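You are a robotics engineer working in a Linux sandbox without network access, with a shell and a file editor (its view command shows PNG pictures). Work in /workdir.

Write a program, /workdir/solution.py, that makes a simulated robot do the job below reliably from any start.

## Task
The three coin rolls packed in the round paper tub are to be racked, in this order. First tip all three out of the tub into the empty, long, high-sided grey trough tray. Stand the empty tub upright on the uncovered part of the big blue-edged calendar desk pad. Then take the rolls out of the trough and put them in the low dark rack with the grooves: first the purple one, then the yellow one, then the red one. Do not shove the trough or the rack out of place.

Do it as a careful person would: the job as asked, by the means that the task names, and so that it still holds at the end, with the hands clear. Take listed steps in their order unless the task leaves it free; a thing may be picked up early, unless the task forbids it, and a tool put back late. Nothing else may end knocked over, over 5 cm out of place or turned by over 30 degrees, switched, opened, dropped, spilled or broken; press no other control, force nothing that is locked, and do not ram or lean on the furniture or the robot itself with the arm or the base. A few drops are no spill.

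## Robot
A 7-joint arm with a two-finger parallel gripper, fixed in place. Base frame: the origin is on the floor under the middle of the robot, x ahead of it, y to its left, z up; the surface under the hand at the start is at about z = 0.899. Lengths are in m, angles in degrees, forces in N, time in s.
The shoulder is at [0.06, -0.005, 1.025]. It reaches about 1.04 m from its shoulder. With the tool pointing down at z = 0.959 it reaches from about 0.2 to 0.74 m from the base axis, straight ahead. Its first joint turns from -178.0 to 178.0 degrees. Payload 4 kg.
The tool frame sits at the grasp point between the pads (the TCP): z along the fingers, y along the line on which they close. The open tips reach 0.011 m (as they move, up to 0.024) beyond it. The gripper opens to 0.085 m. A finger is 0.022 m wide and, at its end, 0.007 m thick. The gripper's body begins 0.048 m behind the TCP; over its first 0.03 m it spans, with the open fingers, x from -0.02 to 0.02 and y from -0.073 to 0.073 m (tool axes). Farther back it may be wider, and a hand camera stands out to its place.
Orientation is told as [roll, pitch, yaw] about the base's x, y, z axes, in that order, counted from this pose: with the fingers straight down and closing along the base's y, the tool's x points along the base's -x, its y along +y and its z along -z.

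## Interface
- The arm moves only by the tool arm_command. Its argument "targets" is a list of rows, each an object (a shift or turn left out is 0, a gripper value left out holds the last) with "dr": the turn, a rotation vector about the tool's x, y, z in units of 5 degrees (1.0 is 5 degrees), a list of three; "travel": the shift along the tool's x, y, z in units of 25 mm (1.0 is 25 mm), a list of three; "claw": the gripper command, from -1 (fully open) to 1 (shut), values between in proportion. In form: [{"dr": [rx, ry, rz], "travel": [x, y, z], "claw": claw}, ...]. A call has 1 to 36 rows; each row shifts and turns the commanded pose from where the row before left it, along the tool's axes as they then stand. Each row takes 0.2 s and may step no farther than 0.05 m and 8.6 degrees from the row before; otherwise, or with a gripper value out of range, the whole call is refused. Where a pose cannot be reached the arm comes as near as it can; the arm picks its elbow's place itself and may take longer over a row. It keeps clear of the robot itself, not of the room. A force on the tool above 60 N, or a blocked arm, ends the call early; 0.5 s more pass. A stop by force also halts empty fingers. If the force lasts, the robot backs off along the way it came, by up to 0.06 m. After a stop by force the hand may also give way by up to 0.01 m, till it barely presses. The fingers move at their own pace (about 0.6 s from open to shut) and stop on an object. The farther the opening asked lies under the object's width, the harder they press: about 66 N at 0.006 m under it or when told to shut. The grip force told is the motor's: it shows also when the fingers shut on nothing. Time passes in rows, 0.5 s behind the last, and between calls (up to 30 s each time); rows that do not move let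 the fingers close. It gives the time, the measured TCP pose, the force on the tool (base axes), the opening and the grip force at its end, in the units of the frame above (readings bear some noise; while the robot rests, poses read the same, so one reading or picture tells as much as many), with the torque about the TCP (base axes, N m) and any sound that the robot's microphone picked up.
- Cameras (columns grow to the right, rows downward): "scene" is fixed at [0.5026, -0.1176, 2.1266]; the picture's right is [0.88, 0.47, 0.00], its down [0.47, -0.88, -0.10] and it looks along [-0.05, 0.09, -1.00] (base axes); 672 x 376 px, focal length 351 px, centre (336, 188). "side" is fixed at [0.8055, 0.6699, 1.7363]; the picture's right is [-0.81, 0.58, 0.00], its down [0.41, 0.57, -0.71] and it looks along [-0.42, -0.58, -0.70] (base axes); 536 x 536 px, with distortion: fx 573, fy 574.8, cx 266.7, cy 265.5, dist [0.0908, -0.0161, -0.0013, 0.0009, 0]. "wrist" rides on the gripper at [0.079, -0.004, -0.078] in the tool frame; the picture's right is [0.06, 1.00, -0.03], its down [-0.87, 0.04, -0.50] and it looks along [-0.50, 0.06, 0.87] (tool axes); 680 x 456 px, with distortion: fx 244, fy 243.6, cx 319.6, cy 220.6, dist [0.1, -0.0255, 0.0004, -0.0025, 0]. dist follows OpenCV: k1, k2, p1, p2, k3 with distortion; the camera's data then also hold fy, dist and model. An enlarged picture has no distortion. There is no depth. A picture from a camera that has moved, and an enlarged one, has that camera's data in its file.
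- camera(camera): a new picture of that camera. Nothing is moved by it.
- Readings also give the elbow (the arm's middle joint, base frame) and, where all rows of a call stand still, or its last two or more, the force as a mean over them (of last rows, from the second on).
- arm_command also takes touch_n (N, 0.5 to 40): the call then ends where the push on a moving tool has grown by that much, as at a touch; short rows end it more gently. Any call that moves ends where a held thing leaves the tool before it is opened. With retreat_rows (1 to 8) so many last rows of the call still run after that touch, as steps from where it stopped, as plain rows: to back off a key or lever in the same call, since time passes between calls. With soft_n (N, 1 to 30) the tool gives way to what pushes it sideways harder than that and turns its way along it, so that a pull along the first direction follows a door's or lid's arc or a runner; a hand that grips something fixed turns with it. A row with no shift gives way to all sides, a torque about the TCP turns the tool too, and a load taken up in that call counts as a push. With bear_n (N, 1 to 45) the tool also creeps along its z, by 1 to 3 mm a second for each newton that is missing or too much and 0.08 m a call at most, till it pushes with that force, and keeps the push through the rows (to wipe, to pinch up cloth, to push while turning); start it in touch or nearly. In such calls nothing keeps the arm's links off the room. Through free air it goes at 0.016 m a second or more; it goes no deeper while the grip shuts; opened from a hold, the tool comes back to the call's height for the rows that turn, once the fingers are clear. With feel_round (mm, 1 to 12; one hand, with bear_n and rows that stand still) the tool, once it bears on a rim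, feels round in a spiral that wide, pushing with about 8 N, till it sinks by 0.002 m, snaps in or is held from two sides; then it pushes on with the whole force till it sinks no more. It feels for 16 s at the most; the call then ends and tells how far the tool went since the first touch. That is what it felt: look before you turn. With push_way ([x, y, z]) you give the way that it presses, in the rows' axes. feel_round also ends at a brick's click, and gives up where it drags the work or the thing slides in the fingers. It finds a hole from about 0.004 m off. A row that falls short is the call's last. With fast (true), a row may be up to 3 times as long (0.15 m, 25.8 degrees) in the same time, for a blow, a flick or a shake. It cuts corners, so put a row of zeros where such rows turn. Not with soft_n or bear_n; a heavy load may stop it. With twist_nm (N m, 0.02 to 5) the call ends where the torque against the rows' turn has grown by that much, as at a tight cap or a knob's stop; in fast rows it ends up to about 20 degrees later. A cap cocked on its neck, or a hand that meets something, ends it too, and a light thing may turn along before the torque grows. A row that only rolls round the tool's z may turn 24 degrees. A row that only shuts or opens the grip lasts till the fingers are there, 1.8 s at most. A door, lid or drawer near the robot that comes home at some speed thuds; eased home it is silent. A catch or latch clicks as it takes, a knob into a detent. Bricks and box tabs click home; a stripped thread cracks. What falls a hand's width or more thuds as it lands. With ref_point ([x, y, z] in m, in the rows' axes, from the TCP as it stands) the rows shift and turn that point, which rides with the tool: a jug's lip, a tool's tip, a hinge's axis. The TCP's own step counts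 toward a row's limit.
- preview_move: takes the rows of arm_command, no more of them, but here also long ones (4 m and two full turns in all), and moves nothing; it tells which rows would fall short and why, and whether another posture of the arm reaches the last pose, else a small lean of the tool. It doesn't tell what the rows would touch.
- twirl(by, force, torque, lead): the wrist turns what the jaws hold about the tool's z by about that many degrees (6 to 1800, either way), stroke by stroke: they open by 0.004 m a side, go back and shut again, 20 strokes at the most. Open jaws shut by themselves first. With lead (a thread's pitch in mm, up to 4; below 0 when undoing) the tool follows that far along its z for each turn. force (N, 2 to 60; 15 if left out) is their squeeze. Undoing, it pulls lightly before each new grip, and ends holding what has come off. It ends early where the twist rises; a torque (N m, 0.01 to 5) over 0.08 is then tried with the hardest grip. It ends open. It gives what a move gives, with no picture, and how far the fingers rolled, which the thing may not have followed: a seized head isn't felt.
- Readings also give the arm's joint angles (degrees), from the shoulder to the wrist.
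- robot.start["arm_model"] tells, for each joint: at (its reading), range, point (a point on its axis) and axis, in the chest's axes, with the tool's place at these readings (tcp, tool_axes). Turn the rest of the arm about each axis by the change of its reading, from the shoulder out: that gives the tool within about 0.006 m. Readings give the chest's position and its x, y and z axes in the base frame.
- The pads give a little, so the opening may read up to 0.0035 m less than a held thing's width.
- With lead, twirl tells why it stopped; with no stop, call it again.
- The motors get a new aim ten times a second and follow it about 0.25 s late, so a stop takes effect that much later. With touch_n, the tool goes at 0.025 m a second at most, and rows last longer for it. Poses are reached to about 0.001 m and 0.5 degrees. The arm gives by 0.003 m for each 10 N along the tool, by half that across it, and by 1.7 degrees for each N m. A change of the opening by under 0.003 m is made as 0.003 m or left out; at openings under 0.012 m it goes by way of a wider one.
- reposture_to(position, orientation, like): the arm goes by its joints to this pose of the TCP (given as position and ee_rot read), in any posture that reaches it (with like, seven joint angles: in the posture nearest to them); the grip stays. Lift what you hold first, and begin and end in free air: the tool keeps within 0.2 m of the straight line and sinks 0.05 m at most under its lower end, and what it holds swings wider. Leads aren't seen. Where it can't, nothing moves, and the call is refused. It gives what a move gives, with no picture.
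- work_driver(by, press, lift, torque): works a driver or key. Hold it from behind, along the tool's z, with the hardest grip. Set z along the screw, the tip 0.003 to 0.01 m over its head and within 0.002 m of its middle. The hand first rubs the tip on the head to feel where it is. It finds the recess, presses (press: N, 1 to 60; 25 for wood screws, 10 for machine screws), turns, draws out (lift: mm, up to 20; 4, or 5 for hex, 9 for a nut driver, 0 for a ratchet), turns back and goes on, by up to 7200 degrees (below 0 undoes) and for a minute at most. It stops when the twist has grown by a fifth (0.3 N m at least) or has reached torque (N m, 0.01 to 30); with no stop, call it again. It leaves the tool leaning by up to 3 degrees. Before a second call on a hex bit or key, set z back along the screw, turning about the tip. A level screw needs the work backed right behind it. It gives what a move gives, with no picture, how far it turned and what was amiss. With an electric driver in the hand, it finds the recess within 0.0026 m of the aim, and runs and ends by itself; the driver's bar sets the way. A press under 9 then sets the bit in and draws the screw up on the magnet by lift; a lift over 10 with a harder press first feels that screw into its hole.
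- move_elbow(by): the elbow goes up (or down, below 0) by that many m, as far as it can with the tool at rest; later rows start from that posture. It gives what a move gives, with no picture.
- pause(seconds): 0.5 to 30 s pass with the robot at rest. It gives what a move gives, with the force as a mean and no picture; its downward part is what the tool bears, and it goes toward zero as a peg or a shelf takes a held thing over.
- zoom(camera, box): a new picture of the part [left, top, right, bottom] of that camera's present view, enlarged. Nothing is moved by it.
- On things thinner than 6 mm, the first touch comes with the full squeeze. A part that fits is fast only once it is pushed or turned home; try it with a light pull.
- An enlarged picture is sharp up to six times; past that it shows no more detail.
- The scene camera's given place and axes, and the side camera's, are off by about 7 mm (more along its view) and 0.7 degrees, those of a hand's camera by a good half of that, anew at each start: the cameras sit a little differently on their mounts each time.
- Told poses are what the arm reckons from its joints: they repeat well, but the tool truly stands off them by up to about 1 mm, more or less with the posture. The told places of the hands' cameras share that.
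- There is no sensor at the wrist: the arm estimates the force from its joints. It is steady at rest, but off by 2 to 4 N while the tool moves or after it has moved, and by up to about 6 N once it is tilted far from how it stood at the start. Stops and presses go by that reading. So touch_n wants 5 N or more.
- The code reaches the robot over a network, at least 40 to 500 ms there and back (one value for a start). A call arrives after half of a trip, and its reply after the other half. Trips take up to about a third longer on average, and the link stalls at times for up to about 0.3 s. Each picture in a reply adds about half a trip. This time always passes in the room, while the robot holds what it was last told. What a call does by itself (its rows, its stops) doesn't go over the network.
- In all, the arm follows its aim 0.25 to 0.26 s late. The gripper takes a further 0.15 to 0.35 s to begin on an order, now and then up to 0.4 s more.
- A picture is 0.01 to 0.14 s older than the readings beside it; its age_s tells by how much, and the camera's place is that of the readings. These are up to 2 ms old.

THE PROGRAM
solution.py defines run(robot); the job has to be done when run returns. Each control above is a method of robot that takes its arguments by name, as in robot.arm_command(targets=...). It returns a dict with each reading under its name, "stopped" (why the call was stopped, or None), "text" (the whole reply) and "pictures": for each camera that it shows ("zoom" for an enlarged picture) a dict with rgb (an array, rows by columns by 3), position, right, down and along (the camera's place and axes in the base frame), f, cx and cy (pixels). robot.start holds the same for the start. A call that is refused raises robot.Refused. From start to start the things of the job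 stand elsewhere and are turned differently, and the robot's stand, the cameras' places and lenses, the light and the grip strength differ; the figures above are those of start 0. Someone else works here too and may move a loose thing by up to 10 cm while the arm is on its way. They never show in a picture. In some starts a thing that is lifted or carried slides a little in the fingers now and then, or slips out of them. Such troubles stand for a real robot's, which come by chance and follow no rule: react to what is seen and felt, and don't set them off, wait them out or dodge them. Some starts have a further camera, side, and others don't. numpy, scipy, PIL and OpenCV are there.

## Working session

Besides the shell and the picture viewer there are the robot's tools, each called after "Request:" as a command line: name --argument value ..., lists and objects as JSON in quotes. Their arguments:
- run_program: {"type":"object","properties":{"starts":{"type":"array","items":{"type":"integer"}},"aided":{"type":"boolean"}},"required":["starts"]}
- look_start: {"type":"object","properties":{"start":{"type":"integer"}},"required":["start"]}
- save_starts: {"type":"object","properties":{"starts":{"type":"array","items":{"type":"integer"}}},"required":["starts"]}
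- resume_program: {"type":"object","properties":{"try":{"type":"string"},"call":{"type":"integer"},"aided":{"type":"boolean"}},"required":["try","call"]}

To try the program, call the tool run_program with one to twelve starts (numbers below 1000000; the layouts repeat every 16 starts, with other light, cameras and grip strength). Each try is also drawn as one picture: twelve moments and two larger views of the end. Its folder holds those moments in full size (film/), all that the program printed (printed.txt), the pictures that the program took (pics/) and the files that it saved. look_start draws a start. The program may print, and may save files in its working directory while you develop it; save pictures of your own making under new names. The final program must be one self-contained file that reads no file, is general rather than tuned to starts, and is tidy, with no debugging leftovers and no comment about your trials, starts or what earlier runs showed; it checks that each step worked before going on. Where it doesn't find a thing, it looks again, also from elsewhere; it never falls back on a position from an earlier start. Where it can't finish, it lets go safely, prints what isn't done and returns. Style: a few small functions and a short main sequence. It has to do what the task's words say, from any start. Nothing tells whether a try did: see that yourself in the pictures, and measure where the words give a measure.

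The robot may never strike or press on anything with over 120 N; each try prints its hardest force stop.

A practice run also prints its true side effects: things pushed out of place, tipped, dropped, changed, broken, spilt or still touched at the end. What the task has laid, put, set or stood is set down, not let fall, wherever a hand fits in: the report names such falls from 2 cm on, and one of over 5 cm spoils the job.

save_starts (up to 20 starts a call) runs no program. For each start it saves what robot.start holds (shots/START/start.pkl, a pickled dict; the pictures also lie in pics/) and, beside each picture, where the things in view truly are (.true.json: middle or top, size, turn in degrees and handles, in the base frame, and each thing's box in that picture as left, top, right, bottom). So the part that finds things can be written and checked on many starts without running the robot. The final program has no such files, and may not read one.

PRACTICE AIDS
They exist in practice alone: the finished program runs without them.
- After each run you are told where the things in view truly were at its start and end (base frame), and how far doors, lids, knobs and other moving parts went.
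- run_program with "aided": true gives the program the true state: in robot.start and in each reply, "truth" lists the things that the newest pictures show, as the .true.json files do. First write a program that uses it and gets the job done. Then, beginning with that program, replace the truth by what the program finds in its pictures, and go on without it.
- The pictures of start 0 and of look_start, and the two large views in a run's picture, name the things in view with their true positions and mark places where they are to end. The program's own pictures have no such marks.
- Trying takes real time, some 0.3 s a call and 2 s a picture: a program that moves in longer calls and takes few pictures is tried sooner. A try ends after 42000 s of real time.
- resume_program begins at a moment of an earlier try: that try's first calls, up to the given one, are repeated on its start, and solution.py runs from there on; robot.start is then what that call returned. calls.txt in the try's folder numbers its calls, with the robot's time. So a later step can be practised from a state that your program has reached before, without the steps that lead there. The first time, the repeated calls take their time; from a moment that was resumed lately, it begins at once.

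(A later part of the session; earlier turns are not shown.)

Request:
run_program --starts '[87,82,76,88,89,90]' --aided true

```text
start 87: the program ran to its end; ended at 261 s after 177 calls; force stops 0; side effects: none; picture: runs/039_start87/film.png
truly, at the start (base frame, m): paper tub middle [0.477, 0.179, 0.929], turned -84.0 degrees; narrow tray middle [0.393, -0.056, 0.919], turned 8.0 degrees; desk pad top [0.452, 0.367, 0.898], turned -83.0 degrees; two euro coin roll middle [0.491, 0.181, 0.911], turned 95.0 degrees; coin roll tray middle [0.511, -0.576, 0.904], turned -85.0 degrees; one euro coin roll middle [0.461, 0.176, 0.91], turned 95.0 degrees; five cent coin roll middle [0.474, 0.179, 0.929], turned -85.0 degrees; player card middle [0.57, -0.027, 0.942], turned -77.0 degrees; player card middle [0.605, -0.019, 0.942], turned -77.0 degrees; player card middle [0.64, -0.011, 0.942], turned -77.0 degrees; ok key middle [0.615, 0.098, 0.928], slid to -0.0 (shut 0.0, open 0.002); zero key middle [0.589, -0.126, 0.914], slid to -0.0 (shut 0.0, open 0.002); pay out key middle [0.609, 0.15, 0.928], slid to -0.0 (shut 0.0, open 0.002); card rack middle [0.638, -0.011, 0.908], turned -77.0 degrees; comma key middle [0.594, -0.154, 0.914], slid to -0.0 (shut 0.0, open 0.002); player card middle [0.675, -0.003, 0.942], turned -77.0 degrees
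truly, at the end (base frame, m): paper tub middle [0.473, 0.393, 0.932], turned -124.0 degrees; narrow tray middle [0.393, -0.056, 0.919], turned 8.0 degrees; desk pad top [0.452, 0.367, 0.898], turned -83.0 degrees; two euro coin roll middle [0.51, -0.559, 0.912], turned 5.0 degrees; coin roll tray middle [0.511, -0.577, 0.904], turned -85.0 degrees; one euro coin roll middle [0.505, -0.522, 0.911], turned 5.0 degrees; five cent coin roll middle [0.504, -0.484, 0.909], turned -175.0 degrees; bell button middle [0.688, -0.688, 0.954], slid to -0.0 (shut 0.0, open 0.005); desk bell middle [0.688, -0.688, 0.92], turned -83.0 degrees; receipt pad middle [0.696, -0.478, 0.898], turned -113.0 degrees; rubber stamp middle [0.82, -0.567, 0.934], turned -75.0 degrees; ink pad middle [0.818, -0.683, 0.903], turned -83.0 degrees; ten euro banknote middle [0.661, -0.272, 0.899], its own corners [[0.603, -0.314, 0.899], [0.728, -0.296, 0.899], [0.719, -0.23, 0.899], [0.593, -0.248, 0.899]], 100% lying open; plus key middle [0.602, -0.209, 0.914], slid to -0.0 (shut 0.0, open 0.002); minus key middle [0.628, -0.205, 0.914], slid to -0.0 (shut 0.0, open 0.002); banknote tray middle [0.733, -0.264, 0.902], turned -83.0 degrees
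truly, parts that move: ok key slides from 0 (shut) to 2 (open) mm: -0 at the start, -0 to -0 on the way, -0 at the end; zero key slides from 0 (shut) to 2 (open) mm: -0 at the start, -0 to -0 on the way, -0 at the end; pay out key slides from 0 (shut) to 2 (open) mm: -0 at the start, -0 to -0 on the way, -0 at the end; comma key slides from 0 (shut) to 2 (open) mm: -0 at the start, -0 to -0 on the way, -0 at the end; plus five key slides from 0 (shut) to 2 (open) mm: -0 at the start, -0 to -0 on the way, -0 at the end; plus ten key slides from 0 (shut) to 2 (open) mm: -0 at the start, -0 to -0 on the way, -0 at the end; one key slides from 0 (shut) to 2 (open) mm: -0 at the start, -0 to -0 on the way, -0 at the end; equals key slides from 0 (shut) to 2 (open) mm: -0 at the start, -0 to -0 on the way, -0 at the end

start 82: the program ran to its end; ended at 293 s after 185 calls; force stops 0; side effects: none; picture: runs/039_start82/film.png
truly, at the start (base frame, m): paper tub middle [0.537, 0.134, 0.925], turned -85.0 degrees; narrow tray middle [0.483, -0.114, 0.914], turned 5.0 degrees; desk pad top [0.545, 0.324, 0.893], turned -89.0 degrees; two euro coin roll middle [0.551, 0.135, 0.907], turned 95.0 degrees; coin roll tray middle [0.496, -0.624, 0.899], turned 108.0 degrees; one euro coin roll middle [0.524, 0.132, 0.906], turned 95.0 degrees; five cent coin roll middle [0.535, 0.133, 0.925], turned -85.0 degrees; pay out key middle [0.679, 0.091, 0.923], slid to -0.0 (shut 0.0, open 0.002); ok key middle [0.68, 0.039, 0.923], slid to -0.0 (shut 0.0, open 0.002); plus five key middle [0.717, 0.091, 0.923], slid to -0.0 (shut 0.0, open 0.002); plus ten key middle [0.718, 0.039, 0.923], slid to -0.0 (shut 0.0, open 0.002); player card middle [0.63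, -0.094, 0.938], turned -79.0 degrees; player card middle [0.666, -0.087, 0.938], turned -79.0 degrees; card terminal middle [0.747, 0.066, 0.918], turned -89.0 degrees; player card middle [0.701, -0.08, 0.938], turned -79.0 degrees
truly, at the end (base frame, m): paper tub middle [0.551, 0.335, 0.928], turned -133.0 degrees; narrow tray middle [0.483, -0.114, 0.914], turned 5.0 degrees; desk pad top [0.545, 0.324, 0.893], turned -89.0 degrees; two euro coin roll middle [0.475, -0.57, 0.907], turned 18.0 degrees; coin roll tray middle [0.496, -0.625, 0.899], turned 108.0 degrees; one euro coin roll middle [0.465, -0.535, 0.906], turned 18.0 degrees; five cent coin roll middle [0.487, -0.601, 0.905], turned -162.0 degrees; receipt pad middle [0.667, -0.597, 0.893], turned -71.0 degrees; desk bell middle [0.67, -0.75, 0.915], turned -89.0 degrees; rubber stamp middle [0.814, -0.644, 0.929], turned -81.0 degrees; ink pad middle [0.799, -0.759, 0.898], turned -89.0 degrees; ten euro banknote middle [0.686, -0.334, 0.895], its own corners [[0.624, -0.37, 0.894], [0.75, -0.365, 0.894], [0.748, -0.298, 0.894], [0.621, -0.303, 0.894]], 100% lying open; plus key middle [0.653, -0.267, 0.909], slid to -0.0 (shut 0.0, open 0.002); minus key middle [0.679, -0.267, 0.909], slid to -0.0 (shut 0.0, open 0.002)
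truly, parts that move: pay out key slides from 0 (shut) to 2 (open) mm: -0 at the start, -0 to -0 on the way, -0 at the end; ok key slides from 0 (shut) to 2 (open) mm: -0 at the start, -0 to -0 on the way, -0 at the end; plus five key slides from 0 (shut) to 2 (open) mm: -0 at the start, -0 to -0 on the way, -0 at the end; plus ten key slides from 0 (shut) to 2 (open) mm: -0 at the start, -0 to -0 on the way, -0 at the end; zero key slides from 0 (shut) to 2 (open) mm: -0 at the start, -0 to -0 on the way, -0 at the end; comma key slides from 0 (shut) to 2 (open) mm: -0 at the start, -0 to -0 on the way, -0 at the end; equals key slides from 0 (shut) to 2 (open) mm: -0 at the start, -0 to -0 on the way, -0 at the end; one key slides from 0 (shut) to 2 (open) mm: -0 at the start, -0 to -0 on the way, -0 at the end

start 76: the program ran to its end; ended at 308 s after 186 calls; force stops 0; side effects: none; picture: runs/039_start76/film.png
truly, at the start (base frame, m): paper tub middle [0.495, 0.183, 0.935], turned -68.0 degrees; narrow tray middle [0.42, -0.083, 0.925], turned 91.0 degrees; desk pad top [0.482, 0.368, 0.903], turned -86.0 degrees; two euro coin roll middle [0.508, 0.189, 0.917], turned 112.0 degrees; coin roll tray middle [0.503, -0.555, 0.909], turned -75.0 degrees; one euro coin roll middle [0.479, 0.176, 0.916], turned 108.0 degrees; five cent coin roll middle [0.493, 0.173, 0.937], turned 129.0 degrees; player card middle [0.621, -0.009, 0.948], turned -91.0 degrees; ok key middle [0.633, 0.091, 0.934], slid to -0.0 (shut 0.0, open 0.002); pay out key middle [0.629, 0.143, 0.934], slid to -0.0 (shut 0.0, open 0.002); player card middle [0.657, -0.01, 0.948], turned -91.0 degrees; plus ten key middle [0.671, 0.094, 0.934], slid to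 -0.0 (shut 0.0, open 0.002); plus five key middle [0.667, 0.146, 0.934], slid to -0.0 (shut 0.0, open 0.002); player card middle [0.693, -0.011, 0.948], turned -91.0 degrees; zero key middle [0.618, -0.132, 0.92], slid to -0.0 (shut 0.0, open 0.002); card rack middle [0.691, -0.011, 0.913], turned -91.0 degrees
truly, at the end (base frame, m): paper tub middle [0.519, 0.359, 0.938], turned -143.0 degrees; narrow tray middle [0.418, -0.092, 0.925], turned 92.0 degrees; desk pad top [0.482, 0.368, 0.903], turned -86.0 degrees; two euro coin roll middle [0.489, -0.496, 0.917], turned 15.0 degrees; coin roll tray middle [0.503, -0.555, 0.909], turned -75.0 degrees; one euro coin roll middle [0.499, -0.543, 0.916], turned 15.0 degrees; five cent coin roll middle [0.48, -0.461, 0.915], turned 15.0 degrees; bell button middle [0.668, -0.697, 0.96], slid to -0.0 (shut 0.0, open 0.005); receipt pad middle [0.686, -0.547, 0.903], turned -62.0 degrees; desk bell middle [0.668, -0.697, 0.926], turned -86.0 degrees; ten euro banknote middle [0.66, -0.281, 0.905], its own corners [[0.6, -0.32, 0.904], [0.727, -0.308, 0.904], [0.72, -0.242, 0.904], [0.594, -0.253, 0.904]], 100% lying open; rubber stamp middle [0.806, -0.583, 0.939], turned -78.0 degrees; ink pad middle [0.798, -0.699, 0.908], turned -86.0 degrees; plus key middle [0.624, -0.216, 0.92], slid to -0.0 (shut 0.0, open 0.002); minus key middle [0.65, -0.214, 0.92], slid to -0.0 (shut 0.0, open 0.002); equals key middle [0.622, -0.188, 0.92], slid to -0.0 (shut 0.0, open 0.002)
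truly, parts that move: ok key slides from 0 (shut) to 2 (open) mm: -0 at the start, -0 to -0 on the way, -0 at the end; pay out key slides from 0 (shut) to 2 (open) mm: -0 at the start, -0 to -0 on the way, -0 at the end; plus ten key slides from 0 (shut) to 2 (open) mm: -0 at the start, -0 to -0 on the way, -0 at the end; plus five key slides from 0 (shut) to 2 (open) mm: -0 at the start, -0 to -0 on the way, -0 at the end; zero key slides from 0 (shut) to 2 (open) mm: -0 at the start, -0 to -0 on the way, -0 at the end; comma key slides from 0 (shut) to 2 (open) mm: -0 at the start, -0 to -0 on the way, -0 at the end; one key slides from 0 (shut) to 2 (open) mm: -0 at the start, -0 to -0 on the way, -0 at the end; equals key slides from 0 (shut) to 2 (open) mm: -0 at the start, -0 to -0 on the way, -0 at the end

start 88: the program ran to its end; ended at 248 s after 176 calls; force stops 0; side effects: none; picture: runs/039_start88/film.png
truly, at the start (base frame, m): paper tub middle [0.5, 0.171, 0.942], turned -106.0 degrees; narrow tray middle [0.415, -0.054, 0.932], turned -168.0 degrees; desk pad top [0.49, 0.355, 0.91], turned -89.0 degrees; two euro coin roll middle [0.514, 0.168, 0.924], turned 74.0 degrees; coin roll tray middle [0.385, -0.404, 0.916], turned -68.0 degrees; one euro coin roll middle [0.488, 0.175, 0.923], turned 74.0 degrees; five cent coin roll middle [0.499, 0.172, 0.942], turned -106.0 degrees; player card middle [0.573, -0.061, 0.955], turned -78.0 degrees; player card middle [0.608, -0.054, 0.955], turned -78.0 degrees; zero key middle [0.599, -0.152, 0.927], slid to -0.0 (shut 0.0, open 0.002); comma key middle [0.599, -0.18, 0.927], slid to -0.0 (shut 0.0, open 0.002); equals key middle [0.599, -0.208, 0.927], slid to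 -0.0 (shut 0.0, open 0.002); plus key middle [0.6, -0.236, 0.927], slid to -0.0 (shut 0.0, open 0.002); one key middle [0.625, -0.152, 0.927], slid to -0.0 (shut 0.0, open 0.002); two key middle [0.625, -0.18, 0.927], slid to -0.0 (shut 0.0, open 0.002); player card middle [0.643, -0.047, 0.955], turned -78.0 degrees
truly, at the end (base frame, m): paper tub middle [0.512, 0.355, 0.945], turned -131.0 degrees; narrow tray middle [0.415, -0.055, 0.932], turned -168.0 degrees; desk pad top [0.49, 0.355, 0.91], turned -89.0 degrees; two euro coin roll middle [0.375, -0.382, 0.925], turned 22.0 degrees; coin roll tray middle [0.384, -0.403, 0.916], turned -68.0 degrees; one euro coin roll middle [0.401, -0.45, 0.923], turned 22.0 degrees; five cent coin roll middle [0.347, -0.311, 0.922], turned -159.0 degrees; plus key middle [0.6, -0.236, 0.927], slid to -0.0 (shut 0.0, open 0.002); ten euro banknote middle [0.632, -0.303, 0.912], its own corners [[0.57, -0.339, 0.911], [0.697, -0.334, 0.911], [0.695, -0.267, 0.911], [0.568, -0.272, 0.911]], 100% lying open; equals key middle [0.599, -0.208, 0.927], slid to -0.0 (shut 0.0, open 0.002); minus key middle [0.626, -0.236, 0.927], slid to -0.0 (shut 0.0, open 0.002); receipt pad middle [0.67, -0.533, 0.91], turned -46.0 degrees; comma key middle [0.599, -0.18, 0.927], slid to -0.0 (shut 0.0, open 0.002); three key middle [0.625, -0.208, 0.927], slid to -0.0 (shut 0.0, open 0.002); times key middle [0.652, -0.236, 0.927], slid to -0.0 (shut 0.0, open 0.002); zero key middle [0.599, -0.152, 0.927], slid to -0.0 (shut 0.0, open 0.002)
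truly, parts that move: zero key slides from 0 (shut) to 2 (open) mm: -0 at the start, -0 to -0 on the way, -0 at the end; comma key slides from 0 (shut) to 2 (open) mm: -0 at the start, -0 to -0 on the way, -0 at the end; equals key slides from 0 (shut) to 2 (open) mm: -0 at the start, -0 to -0 on the way, -0 at the end; plus key slides from 0 (shut) to 2 (open) mm: -0 at the start, -0 to -0 on the way, -0 at the end; one key slides from 0 (shut) to 2 (open) mm: -0 at the start, -0 to -0 on the way, -0 at the end; two key slides from 0 (shut) to 2 (open) mm: -0 at the start, -0 to -0 on the way, -0 at the end; pay out key slides from 0 (shut) to 2 (open) mm: -0 at the start, -0 to -0 on the way, -0 at the end; plus five key slides from 0 (shut) to 2 (open) mm: -0 at the start, -0 to -0 on the way, -0 at the end

start 89: the program ran to its end; ended at 250 s after 177 calls; force stops 0; side effects: none; picture: runs/039_start89/film.png
truly, at the start (base frame, m): paper tub middle [0.493, 0.175, 0.927], turned -78.0 degrees; narrow tray middle [0.493, -0.052, 0.917], turned 12.0 degrees; desk pad top [0.478, 0.354, 0.895], turned -83.0 degrees; two euro coin roll middle [0.506, 0.178, 0.909], turned 102.0 degrees; coin roll tray middle [0.502, -0.405, 0.901], turned 88.0 degrees; one euro coin roll middle [0.479, 0.172, 0.908], turned 102.0 degrees; five cent coin roll middle [0.49, 0.174, 0.927], turned -78.0 degrees
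truly, at the end (base frame, m): paper tub middle [0.486, 0.373, 0.93], turned -128.0 degrees; narrow tray middle [0.493, -0.053, 0.917], turned 12.0 degrees; desk pad top [0.478, 0.354, 0.895], turned -83.0 degrees; two euro coin roll middle [0.503, -0.388, 0.91], turned -2.0 degrees; coin roll tray middle [0.502, -0.405, 0.901], turned 88.0 degrees; one euro coin roll middle [0.501, -0.417, 0.909], turned -2.0 degrees; five cent coin roll middle [0.503, -0.355, 0.907], turned 178.0 degrees; plus key middle [0.647, -0.212, 0.912], slid to -0.0 (shut 0.0, open 0.002); ten euro banknote middle [0.692, -0.284, 0.897], its own corners [[0.634, -0.326, 0.897], [0.759, -0.308, 0.897], [0.75, -0.241, 0.897], [0.624, -0.26, 0.897]], 100% lying open; equals key middle [0.643, -0.184, 0.912], slid to -0.0 (shut 0.0, open 0.002); minus key middle [0.673, -0.209, 0.912], slid to -0.0 (shut 0.0, open 0.002); comma key middle [0.64, -0.157, 0.912], slid to -0.0 (shut 0.0, open 0.002); three key middle [0.669, -0.181, 0.912], slid to -0.0 (shut 0.0, open 0.002); receipt pad middle [0.693, -0.599, 0.895], turned -89.0 degrees; times key middle [0.698, -0.206, 0.912], slid to -0.0 (shut 0.0, open 0.002); two key middle [0.665, -0.153, 0.912], slid to -0.0 (shut 0.0, open 0.002)
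truly, parts that move: pay out key slides from 0 (shut) to 2 (open) mm: -0 at the start, -0 to -0 on the way, -0 at the end; plus five key slides from 0 (shut) to 2 (open) mm: -0 at the start, -0 to -0 on the way, -0 at the end; ok key slides from 0 (shut) to 2 (open) mm: -0 at the start, -0 to -0 on the way, -0 at the end; plus ten key slides from 0 (shut) to 2 (open) mm: -0 at the start, -0 to -0 on the way, -0 at the end; zero key slides from 0 (shut) to 2 (open) mm: -0 at the start, -0 to -0 on the way, -0 at the end; comma key slides from 0 (shut) to 2 (open) mm: -0 at the start, -0 to -0 on the way, -0 at the end; one key slides from 0 (shut) to 2 (open) mm: -0 at the start, -0 to -0 on the way, -0 at the end; equals key slides from 0 (shut) to 2 (open) mm: -0 at the start, -0 to -0 on the way, -0 at the end

start 90: the program ran to its end; ended at 314 s after 182 calls; force stops 0; side effects: none; picture: runs/039_start90/film.png
truly, at the start (base frame, m): paper tub middle [0.452, 0.166, 0.943], turned -73.0 degrees; narrow tray middle [0.393, -0.018, 0.933], turned 100.0 degrees; desk pad top [0.446, 0.344, 0.912], turned -85.0 degrees; two euro coin roll middle [0.465, 0.17, 0.925], turned 107.0 degrees; coin roll tray middle [0.486, -0.384, 0.918], turned -81.0 degrees; one euro coin roll middle [0.439, 0.162, 0.924], turned 107.0 degrees; five cent coin roll middle [0.45, 0.165, 0.943], turned -73.0 degrees; player card middle [0.598, -0.045, 0.956], turned -85.0 degrees; zero key middle [0.605, -0.149, 0.928], slid to -0.0 (shut 0.0, open 0.002); comma key middle [0.609, -0.177, 0.928], slid to -0.0 (shut 0.0, open 0.002); equals key middle [0.612, -0.204, 0.928], slid to -0.0 (shut 0.0, open 0.002); player card middle [0.634, -0.042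, 0.956], turned -85.0 degrees; one key middle [0.631, -0.146, 0.928], slid to -0.0 (shut 0.0, open 0.002); plus key middle [0.615, -0.232, 0.928], slid to -0.0 (shut 0.0, open 0.002); two key middle [0.635, -0.174, 0.928], slid to -0.0 (shut 0.0, open 0.002); three key middle [0.638, -0.201, 0.928], slid to -0.0 (shut 0.0, open 0.002)
truly, at the end (base frame, m): paper tub middle [0.465, 0.36, 0.946], turned -126.0 degrees; narrow tray middle [0.393, -0.019, 0.933], turned 100.0 degrees; desk pad top [0.446, 0.344, 0.912], turned -85.0 degrees; two euro coin roll middle [0.485, -0.367, 0.926], turned 9.0 degrees; coin roll tray middle [0.486, -0.384, 0.918], turned -81.0 degrees; one euro coin roll middle [0.478, -0.329, 0.925], turned 9.0 degrees; five cent coin roll middle [0.492, -0.4, 0.924], turned -171.0 degrees; ten euro banknote middle [0.642, -0.299, 0.913], its own corners [[0.583, -0.34, 0.913], [0.709, -0.325, 0.913], [0.701, -0.259, 0.913], [0.575, -0.274, 0.913]], 100% lying open; plus key middle [0.615, -0.232, 0.928], slid to -0.0 (shut 0.0, open 0.002); equals key middle [0.612, -0.204, 0.928], slid to -0.0 (shut 0.0, open 0.002); minus key middle [0.641, -0.229, 0.928], slid to -0.0 (shut 0.0, open 0.002); comma key middle [0.609, -0.177, 0.928], slid to -0.0 (shut 0.0, open 0.002); three key middle [0.638, -0.201, 0.928], slid to -0.0 (shut 0.0, open 0.002); times key middle [0.667, -0.226, 0.928], slid to -0.0 (shut 0.0, open 0.002); two key middle [0.635, -0.174, 0.928], slid to -0.0 (shut 0.0, open 0.002); zero key middle [0.605, -0.149, 0.928], slid to -0.0 (shut 0.0, open 0.002)
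truly, parts that move: zero key slides from 0 (shut) to 2 (open) mm: -0 at the start, -0 to -0 on the way, -0 at the end; comma key slides from 0 (shut) to 2 (open) mm: -0 at the start, -0 to -0 on the way, -0 at the end; equals key slides from 0 (shut) to 2 (open) mm: -0 at the start, -0 to -0 on the way, -0 at the end; one key slides from 0 (shut) to 2 (open) mm: -0 at the start, -0 to -0 on the way, -0 at the end; plus key slides from 0 (shut) to 2 (open) mm: -0 at the start, -0 to -0 on the way, -0 at the end; two key slides from 0 (shut) to 2 (open) mm: -0 at the start, -0 to -0 on the way, -0 at the end; three key slides from 0 (shut) to 2 (open) mm: -0 at the start, -0 to -0 on the way, -0 at the end; pay out key slides from 0 (shut) to 2 (open) mm: -0 at the start, -0 to -0 on the way, -0 at the end
```

```bash
cd /workdir; python dev/sm.py 039; grep -n "left the tool" runs/036_start61/log.txt runs/036_start73/log.txt | cut -c1-250; grep -n "calib" runs/036_start61/log.txt runs/036_start73/log.txt; cat dev/p8.py
```

```text
== 039_start76
 99.0     moved trough [0.42, -0.083, 0.925] -> [0.418, -0.092, 0.925] yaw 92.0 tilt 0
155.7 E grasps purple 392 (end, open 14, held, ([ 0. , 0. , 13.8]), lean 0, wrist -81) in trough [(p, [-3, 47, 17], 1), (y, [-7, -36, 16], 0), (r, [-3, -59, 15], 1)]
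307.5 real 345 grip 32 tilts 0 0 1 81 114 1 1 1 1 refused 0 previews 9 {'trough': (1.7, 0.94), 'tub': (1.1, 1.0), 'rack': (1.0, 1.0), 'roll1': (2.0, 0.97), 'roll2': (2.0, 0.78)}
== 039_start82
133.1 E grasps purple 540 (end, open 14, held, ([ 0. , 0. , 13.8]), lean 0, wrist -77) in trough [(p, [36, 0, 17], 87), (y, [2, 2, 16], 86), (r, [-132, 15, 15], 89)]
292.1 real 342 grip 51 tilts 1 0 1 80 113 2 2 2 2 refused 0 previews 9 {'trough': (1.6, 0.99), 'tub': (1.1, 1.0), 'rack': (1.6, 1.0), 'roll1': (2.5, 1.0), 'roll2': (0.8, 0.79)}
== 039_start87
124.6 E refine trough 0.96 err [-6.   0.1] -0.6
124.6 E grasps purple 378 (end, open 14, held, ([ 0. , 0. , 13.8]), lean 0, wrist -94) in trough [(p, [125, -4, 17], 91), (y, [-4, -1, 16], 94), (r, [-132, 1, 15], 92)]
175.2 E refine trough 0.99 err [-6.6  0.2] -0.8
222.8 E refine trough 0.99 err [-6.3  0.1] -0.6
260.8 real 313 grip 29 tilts 0 0 1 80 113 2 2 2 2 refused 0 previews 1 {'trough': (6.6, 0.96), 'tub': (0.9, 0.9), 'rack': (1.4, 0.98), 'roll1': (1.3, 0.97), 'roll2': (1.1, 0.79)}
== 039_start88
124.6 E grasps purple 624 (end, open 14, held, ([ 0. , 0. , 13.8]), lean 0, wrist -73) in trough [(p, [-54, 3, 17], 79), (y, [19, -15, 16], 74), (r, [-95, 14, 15], 79)]
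167.2 E roll purple 1 0.97 err [ 2.1 -1.2 10.1] -0.7 pitch 1
208.9 E roll purple 1 0.97 err [ 1.6 -0.8  8.8] -0.8 pitch 1
247.4 E roll purple 1 0.97 err [ 1.6 -0.6  9. ] -0.9 pitch 2
247.4 real 295 grip 34 tilts 0 0 1 80 113 2 2 1 1 refused 0 previews 1 {'trough': (2.0, 0.94), 'tub': (0.9, 1.0), 'rack': (1.7, 0.99), 'roll1': (10.1, 0.97), 'roll2': (1.6, 0.99)}
== 039_start89
118.8 E grasps purple 138 (end, open 10, held, ([ 0. , 0. , 13.8]), lean 0, wrist 119) in trough [(p, [-107, -19, 17], 89), (y, [37, 6, 16], 110), (r, [-135, 13, 15], 90)]
250.2 real 299 grip 50 tilts 1 1 1 80 113 2 2 2 2 refused 0 previews 1 {'trough': (3.2, 0.98), 'tub': (1.7, 1.0), 'rack': (2.8, 1.0), 'roll1': (2.6, 0.89), 'roll2': (2.4, 0.65)}
== 039_start90
158.4 E grasps purple 272 (end, open 14, held, ([ 0. , 0. , 13.8]), lean 0, wrist -87) in trough [(p, [2, 52, 17], 180), (y, [-9, -37, 16], 0), (r, [-2, -60, 15], 1)]
313.4 real 350 grip 26 tilts 0 1 0 80 113 2 1 1 1 refused 1 previews 2 {'trough': (2.4, 0.89), 'tub': (0.8, 1.0), 'rack': (2.4, 1.0), 'roll1': (7.4, 0.72), 'roll2': (1.1, 0.76)}
runs/036_start61/log.txt:120:158.1   #67 arm_co 10 [0.4627, -0.2657, 0.9883] q [-28, 26, 8, 83, -4, 71, -58] w 0.0 g 22 F [0.3, 1.4, 0.2] STOP stopped in row 5: the held thing left the tool; the commanded pose is now the measured one
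runs/036_start61/log.txt:139:181.8   #82 arm_co 6 [0.447, -0.3799, 0.9874] q [-36, 35, 15, 70, -9, 77, -47] w 0.0351 g 3 F [0.7, 1.6, -0.1] STOP stopped in row 5: the held thing left the tool; the commanded pose is now the measured one
runs/036_start73/log.txt:124:170.0   #73 arm_co 14 [0.5186, -0.3347, 0.9829] q [-29, 39, 15, 63, -10, 80, 35] w 0.0 g 59 F [-2.4, 0.3, -0.7] STOP stopped in row 10: the held thing left the tool; the commanded pose is now the measured one
runs/036_start73/log.txt:151:196.6   #89 arm_co 1 [0.518, -0.1465, 0.9295] q [30, 32, 31, 110, 43, 43, -24] w 0.0 g 55 F [-1.9, 0.6, 0.1] STOP stopped in row 1: the held thing left the tool; the commanded pose is now the measured one
runs/036_start61/log.txt:10: 23.9 E calib (np.float64(-0.1), array([-2.9,  0.7,  6.2, -0.1, -0. ,  0.2]))
runs/036_start73/log.txt:10: 24.9 E calib (np.float64(-0.5), array([-1.1, -3. ,  0.9, -0.1,  0.1,  0. ]))

def _run(robot):
    robot.start=dict(robot.start); robot.start['pictures']={c:robot.camera(camera=c)['pictures'][c] for c in ('scene','wrist')}
    work=Workplace(robot); work.mount=np.array(MOUNT)/[1e3,1e3,1e3,57,57,57]
    z=work.counter=_T['narrow tray']['foot_top_z'][0]
    work.places[TROUGH]=Place(at_height(_T['narrow tray']['centre'],z),_T['narrow tray']['yaw']+90)
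    work.locate(RACK)
    for kind in KINDS: rack_roll(work,kind)
```

Request:
run_program --starts '[61,73]' --aided true

```text
start 61: the program ran to its end; ended at 277 s after 180 calls; force stops 0; side effects: none; picture: runs/040_start61/film.png
truly, at the start (base frame, m): paper tub middle [0.447, 0.193, 0.931], turned -99.0 degrees; narrow tray middle [0.439, -0.038, 0.921], turned 1.0 degrees; desk pad top [0.442, 0.385, 0.899], turned -87.0 degrees; two euro coin roll middle [0.462, 0.191, 0.913], turned -99.0 degrees; coin roll tray middle [0.444, -0.43, 0.905], turned 80.0 degrees; one euro coin roll middle [0.43, 0.196, 0.912], turned 77.0 degrees; five cent coin roll middle [0.444, 0.194, 0.93], turned -100.0 degrees; player card middle [0.581, -0.009, 0.944], turned -87.0 degrees; ok key middle [0.591, 0.108, 0.93], slid to -0.0 (shut 0.0, open 0.002); pay out key middle [0.588, 0.16, 0.93], slid to -0.0 (shut 0.0, open 0.002); player card middle [0.617, -0.007, 0.944], turned -87.0 degrees; plus ten key middle [0.629, 0.11, 0.93], slid to -0.0 (shut 0.0, open 0.002); plus five key middle [0.626, 0.162, 0.93], slid to -0.0 (shut 0.0, open 0.002); player card middle [0.653, -0.005, 0.944], turned -87.0 degrees; zero key middle [0.576, -0.116, 0.916], slid to -0.0 (shut 0.0, open 0.002); one key middle [0.601, -0.114, 0.916], slid to -0.0 (shut 0.0, open 0.002)
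truly, at the end (base frame, m): paper tub middle [0.449, 0.393, 0.934], turned -122.0 degrees; narrow tray middle [0.439, -0.039, 0.921], turned 1.0 degrees; desk pad top [0.442, 0.385, 0.899], turned -87.0 degrees; two euro coin roll middle [0.445, -0.412, 0.914], turned 170.0 degrees; coin roll tray middle [0.444, -0.43, 0.905], turned 80.0 degrees; one euro coin roll middle [0.439, -0.454, 0.913], turned -10.0 degrees; five cent coin roll middle [0.454, -0.371, 0.912], turned 170.0 degrees; ten euro banknote middle [0.616, -0.264, 0.901], its own corners [[0.556, -0.303, 0.901], [0.683, -0.292, 0.901], [0.677, -0.226, 0.901], [0.55, -0.236, 0.901]], 100% lying open; plus key middle [0.581, -0.199, 0.916], slid to -0.0 (shut 0.0, open 0.002); receipt pad middle [0.663, -0.516, 0.899], turned -103.0 degrees; minus key middle [0.607, -0.198, 0.916], slid to -0.0 (shut 0.0, open 0.002); equals key middle [0.579, -0.171, 0.916], slid to -0.0 (shut 0.0, open 0.002); three key middle [0.605, -0.17, 0.916], slid to -0.0 (shut 0.0, open 0.002); times key middle [0.632, -0.196, 0.916], slid to -0.0 (shut 0.0, open 0.002); comma key middle [0.577, -0.144, 0.916], slid to -0.0 (shut 0.0, open 0.002); bell button middle [0.621, -0.681, 0.956], slid to -0.0 (shut 0.0, open 0.005)
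truly, parts that move: ok key slides from 0 (shut) to 2 (open) mm: -0 at the start, -0 to -0 on the way, -0 at the end; pay out key slides from 0 (shut) to 2 (open) mm: -0 at the start, -0 to -0 on the way, -0 at the end; plus ten key slides from 0 (shut) to 2 (open) mm: -0 at the start, -0 to -0 on the way, -0 at the end; plus five key slides from 0 (shut) to 2 (open) mm: -0 at the start, -0 to -0 on the way, -0 at the end; zero key slides from 0 (shut) to 2 (open) mm: -0 at the start, -0 to -0 on the way, -0 at the end; one key slides from 0 (shut) to 2 (open) mm: -0 at the start, -0 to -0 on the way, -0 at the end; comma key slides from 0 (shut) to 2 (open) mm: -0 at the start, -0 to -0 on the way, -0 at the end; equals key slides from 0 (shut) to 2 (open) mm: -0 at the start, -0 to -0 on the way, -0 at the end

start 73: the program ran to its end; ended at 343 s after 223 calls; force stops 0; side effects: none; picture: runs/040_start73/film.png
truly, at the start (base frame, m): paper tub middle [0.493, 0.175, 0.927], turned -78.0 degrees; narrow tray middle [0.493, -0.052, 0.917], turned 12.0 degrees; desk pad top [0.478, 0.354, 0.895], turned -83.0 degrees; two euro coin roll middle [0.507, 0.178, 0.909], turned 102.0 degrees; coin roll tray middle [0.502, -0.405, 0.901], turned 88.0 degrees; one euro coin roll middle [0.479, 0.172, 0.908], turned 102.0 degrees; five cent coin roll middle [0.49, 0.174, 0.927], turned -78.0 degrees; player card middle [0.641, -0.031, 0.94], turned -83.0 degrees; ok key middle [0.643, 0.086, 0.926], slid to -0.0 (shut 0.0, open 0.002); pay out key middle [0.637, 0.138, 0.926], slid to -0.0 (shut 0.0, open 0.002); player card middle [0.676, -0.027, 0.94], turned -83.0 degrees; plus ten key middle [0.681, 0.091, 0.926], slid to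 -0.0 (shut 0.0, open 0.002); zero key middle [0.636, -0.129, 0.912], slid to -0.0 (shut 0.0, open 0.002); plus five key middle [0.675, 0.142, 0.926], slid to -0.0 (shut 0.0, open 0.002); player card middle [0.712, -0.023, 0.94], turned -83.0 degrees; comma key middle [0.64, -0.157, 0.912], slid to -0.0 (shut 0.0, open 0.002)
truly, at the end (base frame, m): paper tub middle [0.461, 0.375, 0.93], turned -124.0 degrees; narrow tray middle [0.494, -0.053, 0.917], turned 12.0 degrees; desk pad top [0.478, 0.354, 0.895], turned -83.0 degrees; two euro coin roll middle [0.502, -0.387, 0.91], turned -2.0 degrees; coin roll tray middle [0.502, -0.405, 0.901], turned 88.0 degrees; one euro coin roll middle [0.501, -0.458, 0.909], turned -1.0 degrees; five cent coin roll middle [0.502, -0.416, 0.908], turned 178.0 degrees; plus key middle [0.647, -0.212, 0.912], slid to -0.0 (shut 0.0, open 0.002); ten euro banknote middle [0.692, -0.284, 0.897], its own corners [[0.634, -0.326, 0.897], [0.759, -0.308, 0.897], [0.75, -0.241, 0.897], [0.624, -0.26, 0.897]], 100% lying open; equals key middle [0.643, -0.184, 0.912], slid to -0.0 (shut 0.0, open 0.002); minus key middle [0.673, -0.209, 0.912], slid to -0.0 (shut 0.0, open 0.002); comma key middle [0.64, -0.157, 0.912], slid to -0.0 (shut 0.0, open 0.002); three key middle [0.669, -0.181, 0.912], slid to -0.0 (shut 0.0, open 0.002); times key middle [0.698, -0.206, 0.912], slid to -0.0 (shut 0.0, open 0.002); receipt pad middle [0.693, -0.599, 0.895], turned -89.0 degrees; two key middle [0.665, -0.153, 0.912], slid to -0.0 (shut 0.0, open 0.002)
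truly, parts that move: ok key slides from 0 (shut) to 2 (open) mm: -0 at the start, -0 to -0 on the way, -0 at the end; pay out key slides from 0 (shut) to 2 (open) mm: -0 at the start, -0 to -0 on the way, -0 at the end; plus ten key slides from 0 (shut) to 2 (open) mm: -0 at the start, -0 to -0 on the way, -0 at the end; zero key slides from 0 (shut) to 2 (open) mm: -0 at the start, -0 to -0 on the way, -0 at the end; plus five key slides from 0 (shut) to 2 (open) mm: -0 at the start, -0 to -0 on the way, -0 at the end; comma key slides from 0 (shut) to 2 (open) mm: -0 at the start, -0 to -0 on the way, -0 at the end; one key slides from 0 (shut) to 2 (open) mm: -0 at the start, -0 to -0 on the way, -0 at the end; equals key slides from 0 (shut) to 2 (open) mm: -0 at the start, -0 to -0 on the way, -0 at the end
```

```bash
cd /workdir; python dev/sm.py 040; sed -n 120,175p runs/036_start73/log.txt | cut -c1-170 | grep -v "E roll\|E search"; grep -n "18[0-9]\.[0-9]" runs/036_start61/calls.txt | cut -c1-150 | head -5; grep -n " 1[67][0-9]\.[0-9]" runs/036_start73/calls.txt | cut -c1-150 | head -20
```

```text
== 040_start61
134.7 E grasps purple 274 (end, open 14, held, ([ 3. , 0. , 13.8]), lean 0, wrist -67) in trough [(p, [-114, -7, 17], 92), (y, [-78, 3, 16], 90), (r, [-139, -9, 15], 92)]
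276.1 real 299 grip 68 tilts 0 0 1 80 113 1 1 1 1 refused 1 previews 1 {'trough': (2.0, 0.92), 'tub': (0.6, 1.0), 'rack': (0.6, 1.0), 'roll1': (2.2, 0.94), 'roll2': (1.1, 0.75)}
== 040_start73
140.8 E grasps purple 126 (end, open 14, held, ([ 6. , 0. , 13.8]), lean 0, wrist 25) in trough [(p, [11, -51, 17], 9), (y, [-58, 34, 16], 56), (r, [-133, -15, 15], 90)]
242.2 E grasps red 30 (TIP, open 3, held, ([ 0. , 0. , 25.3]), lean 44, wrist 32) in trough [(p, [-329, 64, 17], 76), (y, [-399, 80, 16], 76), (r, [-133, -16, 15], 90)]
253.1 NUDGED red
271.5 NUDGED red
289.8 NUDGED red
342.5 real 352 grip 76 tilts 0 1 1 80 113 4 4 4 3 refused 1 previews 1 {'trough': (2.7, 0.97), 'tub': (2.7, 0.98), 'rack': (1.0, 1.0), 'roll1': (2.2, 1.0), 'roll2': (1.8, 0.81)}
163.8   #69 arm_co 1 [0.4673, -0.1031, 0.9258] q [-2, 23, 16, 102, -7, 56, 0] w 0.0372 g 0 F [-1.8, 1.7, 0.5] 
165.3   #70 arm_co 1 [0.4672, -0.1031, 0.9258] q [-2, 23, 16, 102, -7, 56, 0] w 0.0237 g 76 F [-1.7, 1.7, 0.9] 
166.9   #71 arm_co 4 [0.468, -0.1034, 0.9842] q [-2, 19, 17, 96, -6, 66, -1] w 0.0237 g 76 F [0.5, 1.7, -2.9] 
170.0     moved yellow [0.468, -0.104, 0.967] -> [0.517, -0.269, 0.908] yaw -2.0 tilt 150
170.0   #73 arm_co 14 [0.5186, -0.3347, 0.9829] q [-29, 39, 15, 63, -10, 80, 35] w 0.0 g 59 F [-2.4, 0.3, -0.7] STOP stopped in row 10: the held thing left the tool; the 
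171.3   #74 arm_co 1 [0.5187, -0.3346, 0.9829] q [-29, 39, 15, 63, -10, 80, 35] w 0.0108 g 0 F [-2.4, 0.4, -0.6] 
172.3   #75 arm_co 1 [0.5184, -0.3351, 1.0028] q [-29, 38, 15, 61, -10, 83, 35] w 0.0108 g 0 F [-1.2, 1.7, -0.3] 
174.6   #76 repost 0 [0.4522, -0.4024, 1.0314] q [-47, 28, 10, 75, -19, 69, 60] w 0.0108 g 0 F [-1.6, -0.5, -0.7] 
174.6   #77 picture 21 wrist
174.6 E refine rack 1.00 err [1.4 1.7] 0.7
178.5   #78 repost 0 [0.4438, -0.0608, 1.0622] q [-17, 1, -2, 105, -9, 60, 31] w 0.0108 g 0 F [-3.9, 1.1, -0.9] 
178.5   #79 picture 22 wrist
178.5 E refine trough 0.98 err [0.4 1.2] -0.2
178.5 E grasps red 10 ('TIP', 'open 3', 'held', array([ 0. ,  0. , 25.3]), 'lean 44', 'wrist 32') in trough [('p', [-332, 66, 17], 75), ('y', [-217, 24, 16], 76), ('r', [
178.5 E grasps red 10 ('TIP', 'open 3', 'held', array([ 0. ,  0. , 25.3]), 'lean 44', 'wrist 32') in trough [('p', [-332, 66, 17], 75), ('y', [-217, 24, 16], 76), ('r', [
181.7   #80 arm_co 1 [0.444, -0.0612, 1.0622] q [-17, 1, -2, 105, -9, 60, 31] w 0.0709 g 0 F [-3.9, 1.1, -1.0] 
185.1   #81 repost 0 [0.5386, -0.1219, 1.0022] q [31, 27, 28, 100, 38, 56, -15] w 0.0705 g 0 F [-2.1, 1.0, -1.3] 
185.1   #82 picture 23 wrist
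185.1 E grasps red 12 ('TIP', 'open 3', 'held', array([ 0. ,  0. , 25.3]), 'lean 44', 'wrist 31') in trough [('p', [-332, 66, 17], 75), ('y', [-217, 24, 16], 76), ('r', [
187.4   #83 arm_co 1 [0.5384, -0.1219, 1.0023] q [31, 27, 28, 100, 38, 56, -15] w 0.0244 g 0 F [-2.3, 1.0, -1.3] 
188.5   #84 arm_co 1 [0.5369, -0.1209, 0.9668] q [32, 30, 29, 104, 40, 51, -19] w 0.0244 g 0 F [-1.9, 2.3, -0.8] 
191.7   #85 arm_co 7 [0.5471, -0.162, 0.9258] q [26, 35, 30, 105, 42, 42, -21] w 0.0244 g 0 F [-1.4, 2.8, 4.0] 
192.6   #86 arm_co 1 [0.547, -0.162, 0.9258] q [26, 35, 30, 105, 42, 42, -21] w 0.0244 g 0 F [-0.8, 2.5, 3.7] 
194.0   #87 arm_co 1 [0.547, -0.1625, 0.9257] q [26, 35, 30, 105, 42, 42, -21] w 0.02 g 75 F [-0.3, 1.2, 3.4] 
195.8   #88 arm_co 5 [0.518, -0.1463, 0.9298] q [30, 32, 31, 110, 43, 43, -24] w 0.01 g 3 F [-2.0, 0.6, 0.0] 
196.6   #89 arm_co 1 [0.518, -0.1465, 0.9295] q [30, 32, 31, 110, 43, 43, -24] w 0.0 g 55 F [-1.9, 0.6, 0.1] STOP stopped in row 1: the held thing left the tool; the comm
197.9   #90 arm_co 1 [0.518, -0.1465, 0.9294] q [30, 32, 31, 110, 43, 43, -24] w 0.0248 g 0 F [-2.0, 0.7, 0.0] 
198.9   #91 arm_co 1 [0.5147, -0.1333, 0.9438] q [32, 30, 30, 110, 42, 46, -24] w 0.0248 g 0 F [-1.6, -0.9, 0.0] 
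198.9 NUDGED red
200.3   #92 arm_co 3 [0.5144, -0.1331, 1.0022] q [32, 24, 30, 105, 41, 54, -17] w 0.0248 g 0 F [-1.8, 0.9, -0.4] 
203.8   #93 repost 0 [0.4439, -0.0605, 1.0629] q [-11, 1, 5, 105, -9, 60, 32] w 0.0248 g 0 F [-2.3, 0.5, 0.3] 
203.8   #94 picture 24 wrist
203.8 E refine trough 0.96 err [0.8 1.3] -0.0
203.8 E grasps red 54 ('end', 'open 14', 'held', array([ 6. ,  0. , 13.8]), 'lean 0', 'wrist -56') in trough [('p', [-330, 67, 17], 75), ('y', [-215, 25, 16], 75), ('r', 
203.8 E grasps red 54 ('end', 'open 14', 'held', array([ 6. ,  0. , 13.8]), 'lean 0', 'wrist -56') in trough [('p', [-330, 67, 17], 75), ('y', [-215, 25, 16], 75), ('r', 
207.1   #95 arm_co 1 [0.4435, -0.0604, 1.0622] q [-11, 1, 4, 105, -9, 60, 32] w 0.0832 g 0 F [-2.4, -0.1, 0.4] 
212.3   #96 repost 0 [0.5284, -0.1799, 1.015] q [-16, 28, 8, 76, -4, 76, -52] w 0.0832 g 0 F [-2.0, 2.3, -0.7] 
212.3   #97 picture 25 wrist
212.3 E grasps red 70 ('end', 'open 14', 'held', array([ 6. ,  0. , 13.8]), 'lean 0', 'wrist -56') in trough [('p', [-330, 67, 17], 75), ('y', [-215, 25, 16], 75), ('r', 
214.1   #98 arm_co 1 [0.5284, -0.18, 1.0151] q [-16, 28, 8, 76, -4, 76, -52] w 0.0832 g 0 F [-2.2, 2.1, -0.6] 
215.3   #99 arm_co 2 [0.5287, -0.1802, 0.9801] q [-16, 29, 8, 80, -4, 72, -52] w 0.0832 g 0 F [-0.1, 0.5, 0.0] 
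218.5   #100 arm_co 6 [0.5287, -0.1804, 0.9192] q [-16, 33, 8, 86, -5, 62, -52] w 0.0832 g 0 F [-0.3, 0.0, 0.0] 
219.5   #101 arm_co 1 [0.5288, -0.1805, 0.9196] q [-16, 33, 8, 86, -5, 62, -52] w 0.0832 g 0 F [-0.4, 0.1, 0.2] 
221.6   #102 arm_co 1 [0.5288, -0.1805, 0.92] q [-16, 33, 8, 86, -5, 62, -52] w 0.0688 g 75 F [-0.1, -0.1, -0.1] 
223.4   #103 arm_co 5 [0.5284, -0.1808, 0.9838] q [-16, 29, 9, 79, -4, 72, -52] w 0.0688 g 74 F [-1.2, 1.4, -2.1] 
226.5   #105 arm_co 9 [0.5022, -0.4184, 0.984] q [-45, 54, 11, 34, -16, 102, -42] w 0.0688 g 75 F [-2.0, 1.8, -0.9] 
226.5   #106 picture 26 wrist
81:81 180.2 s preview_move
82:82 181.8 s arm_command
83:83 183.3 s arm_command
84:84 184.2 s arm_command
68:68 162.7 s arm_command
69:69 163.8 s arm_command
70:70 165.3 s arm_command
71:71 166.9 s arm_command
72:72 167.2 s preview_move
73:73 170.0 s arm_command
74:74 171.3 s arm_command
75:75 172.3 s arm_command
76:76 174.6 s reposture_to
77:77 174.9 s camera
78:78 178.5 s reposture_to
79:79 178.8 s camera
```

```bash
cd /workdir; sed -n 112,145p runs/036_start61/log.txt | cut -c1-150 | grep  "moved\|grasps"; sed -i 's/for kind in KINDS: rack_roll/work.note_rolls(work.view(),work.places[RACK].foot)\n    for kind in KINDS[FIRST:]: rack_roll/' dev/p8.py; cd dev; (cat main.py hooks.py p8.py; echo "MOUNT=[-1.1,-3,0.9,-0.1,0.1,0]; FIRST=1") > ../solution.py
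```

```text
145.7 E grasps purple 306 ('end', 'open 14', 'held', array([ 3. ,  0. , 13.8]), 'lean 0', 'wrist -68') in trough [('p', [-112, -3, 17], 90), ('y', [-6
158.1     moved purple [0.443, -0.151, 0.975] -> [0.453, -0.256, 0.91] yaw 178.0 tilt 23
164.1 E grasps purple 410 ('end', 'open 14', 'held', array([ 0. ,  0. , 13.8]), 'lean 0', 'wrist -58') in trough [('p', [-217, -12, 13], 88), ('y', [-
169.8 E grasps purple 420 ('end', 'open 14', 'held', array([ 0. ,  0. , 13.8]), 'lean 0', 'wrist -58') in trough [('p', [-217, -12, 13], 88), ('y', [-
181.8     moved purple [0.452, -0.256, 0.975] -> [0.448, -0.338, 0.914] yaw 170.0 tilt 168
```

Request:
resume_program --try "036_start73" --call 73 --aided true

```text
start 73: the program ran to its end; ended at 326 s after 112 calls; force stops 0; side effects: none; picture: runs/041_start73/film.png
truly, at the start (base frame, m): paper tub middle [0.493, 0.175, 0.927], turned -78.0 degrees; narrow tray middle [0.493, -0.052, 0.917], turned 12.0 degrees; desk pad top [0.478, 0.354, 0.895], turned -83.0 degrees; two euro coin roll middle [0.507, 0.178, 0.909], turned 102.0 degrees; coin roll tray middle [0.502, -0.405, 0.901], turned 88.0 degrees; one euro coin roll middle [0.479, 0.172, 0.908], turned 102.0 degrees; five cent coin roll middle [0.49, 0.174, 0.927], turned -78.0 degrees; player card middle [0.641, -0.031, 0.94], turned -83.0 degrees; ok key middle [0.643, 0.086, 0.926], slid to -0.0 (shut 0.0, open 0.002); pay out key middle [0.637, 0.138, 0.926], slid to -0.0 (shut 0.0, open 0.002); player card middle [0.676, -0.027, 0.94], turned -83.0 degrees; plus ten key middle [0.681, 0.091, 0.926], slid to -0.0 (shut 0.0, open 0.002); zero key middle [0.636, -0.129, 0.912], slid to -0.0 (shut 0.0, open 0.002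); plus five key middle [0.675, 0.142, 0.926], slid to -0.0 (shut 0.0, open 0.002); player card middle [0.712, -0.023, 0.94], turned -83.0 degrees; comma key middle [0.64, -0.157, 0.912], slid to -0.0 (shut 0.0, open 0.002)
truly, at the end (base frame, m): paper tub middle [0.461, 0.377, 0.93], turned -123.0 degrees; narrow tray middle [0.493, -0.053, 0.917], turned 13.0 degrees; desk pad top [0.478, 0.354, 0.895], turned -83.0 degrees; two euro coin roll middle [0.502, -0.389, 0.91], turned -2.0 degrees; coin roll tray middle [0.502, -0.403, 0.901], turned 88.0 degrees; one euro coin roll middle [0.502, -0.422, 0.908], turned -1.0 degrees; five cent coin roll middle [0.503, -0.348, 0.907], turned 178.0 degrees; plus key middle [0.647, -0.212, 0.912], slid to -0.0 (shut 0.0, open 0.002); ten euro banknote middle [0.692, -0.284, 0.897], its own corners [[0.634, -0.326, 0.897], [0.759, -0.308, 0.897], [0.75, -0.241, 0.897], [0.624, -0.26, 0.897]], 100% lying open; equals key middle [0.643, -0.184, 0.912], slid to -0.0 (shut 0.0, open 0.002); minus key middle [0.673, -0.209, 0.912], slid to -0.0 (shut 0.0, open 0.002); comma key middle [0.64, -0.157, 0.912], slid to -0.0 (shut 0.0, open 0.002); three key middle [0.669, -0.181, 0.912], slid to -0.0 (shut 0.0, open 0.002); times key middle [0.698, -0.206, 0.912], slid to -0.0 (shut 0.0, open 0.002); receipt pad middle [0.693, -0.599, 0.895], turned -89.0 degrees; two key middle [0.665, -0.153, 0.912], slid to -0.0 (shut 0.0, open 0.002)
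truly, parts that move: ok key slides from 0 (shut) to 2 (open) mm: -0 at the start, -0 to -0 on the way, -0 at the end; pay out key slides from 0 (shut) to 2 (open) mm: -0 at the start, -0 to -0 on the way, -0 at the end; plus ten key slides from 0 (shut) to 2 (open) mm: -0 at the start, -0 to -0 on the way, -0 at the end; zero key slides from 0 (shut) to 2 (open) mm: -0 at the start, -0 to -0 on the way, -0 at the end; plus five key slides from 0 (shut) to 2 (open) mm: -0 at the start, -0 to -0 on the way, -0 at the end; comma key slides from 0 (shut) to 2 (open) mm: -0 at the start, -0 to -0 on the way, -0 at the end; one key slides from 0 (shut) to 2 (open) mm: -0 at the start, -0 to -0 on the way, -0 at the end; equals key slides from 0 (shut) to 2 (open) mm: -0 at the start, -0 to -0 on the way, -0 at the end
```

```bash
cd /workdir; python dev/sm.py 041; grep -h "side effects" runs/036_start73/* runs/036_start61/* 2>/dev/null | cut -c1-400; ls runs/036_start61; cd dev; (cat main.py hooks.py p8.py; echo "MOUNT=[-2.9,0.7,6.2,-0.1,0,0.2]; FIRST=0") > ../solution.py
```

```text
== 041_start73
246.8 E grasps red 12 (TIP, open 3, held, ([ 0. , 0. , 25.3]), lean 44, wrist 32) in trough [(p, [-332, 66, 17], 76), (y, [-364, 73, 16], 76), (r, [-138, -29, 15], 90)]
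272.1 NUDGED red
325.6 real 152 grip 76 tilts refused 0 previews 0 {'rack': (2.1, 1.0), 'roll1': (2.7, 0.97), 'roll2': (1.8, 0.75), 'trough': (1.5, 0.98)}
calls.txt
film
film.png
log.txt
pics
printed.txt
shots.pkl
solution.py
```

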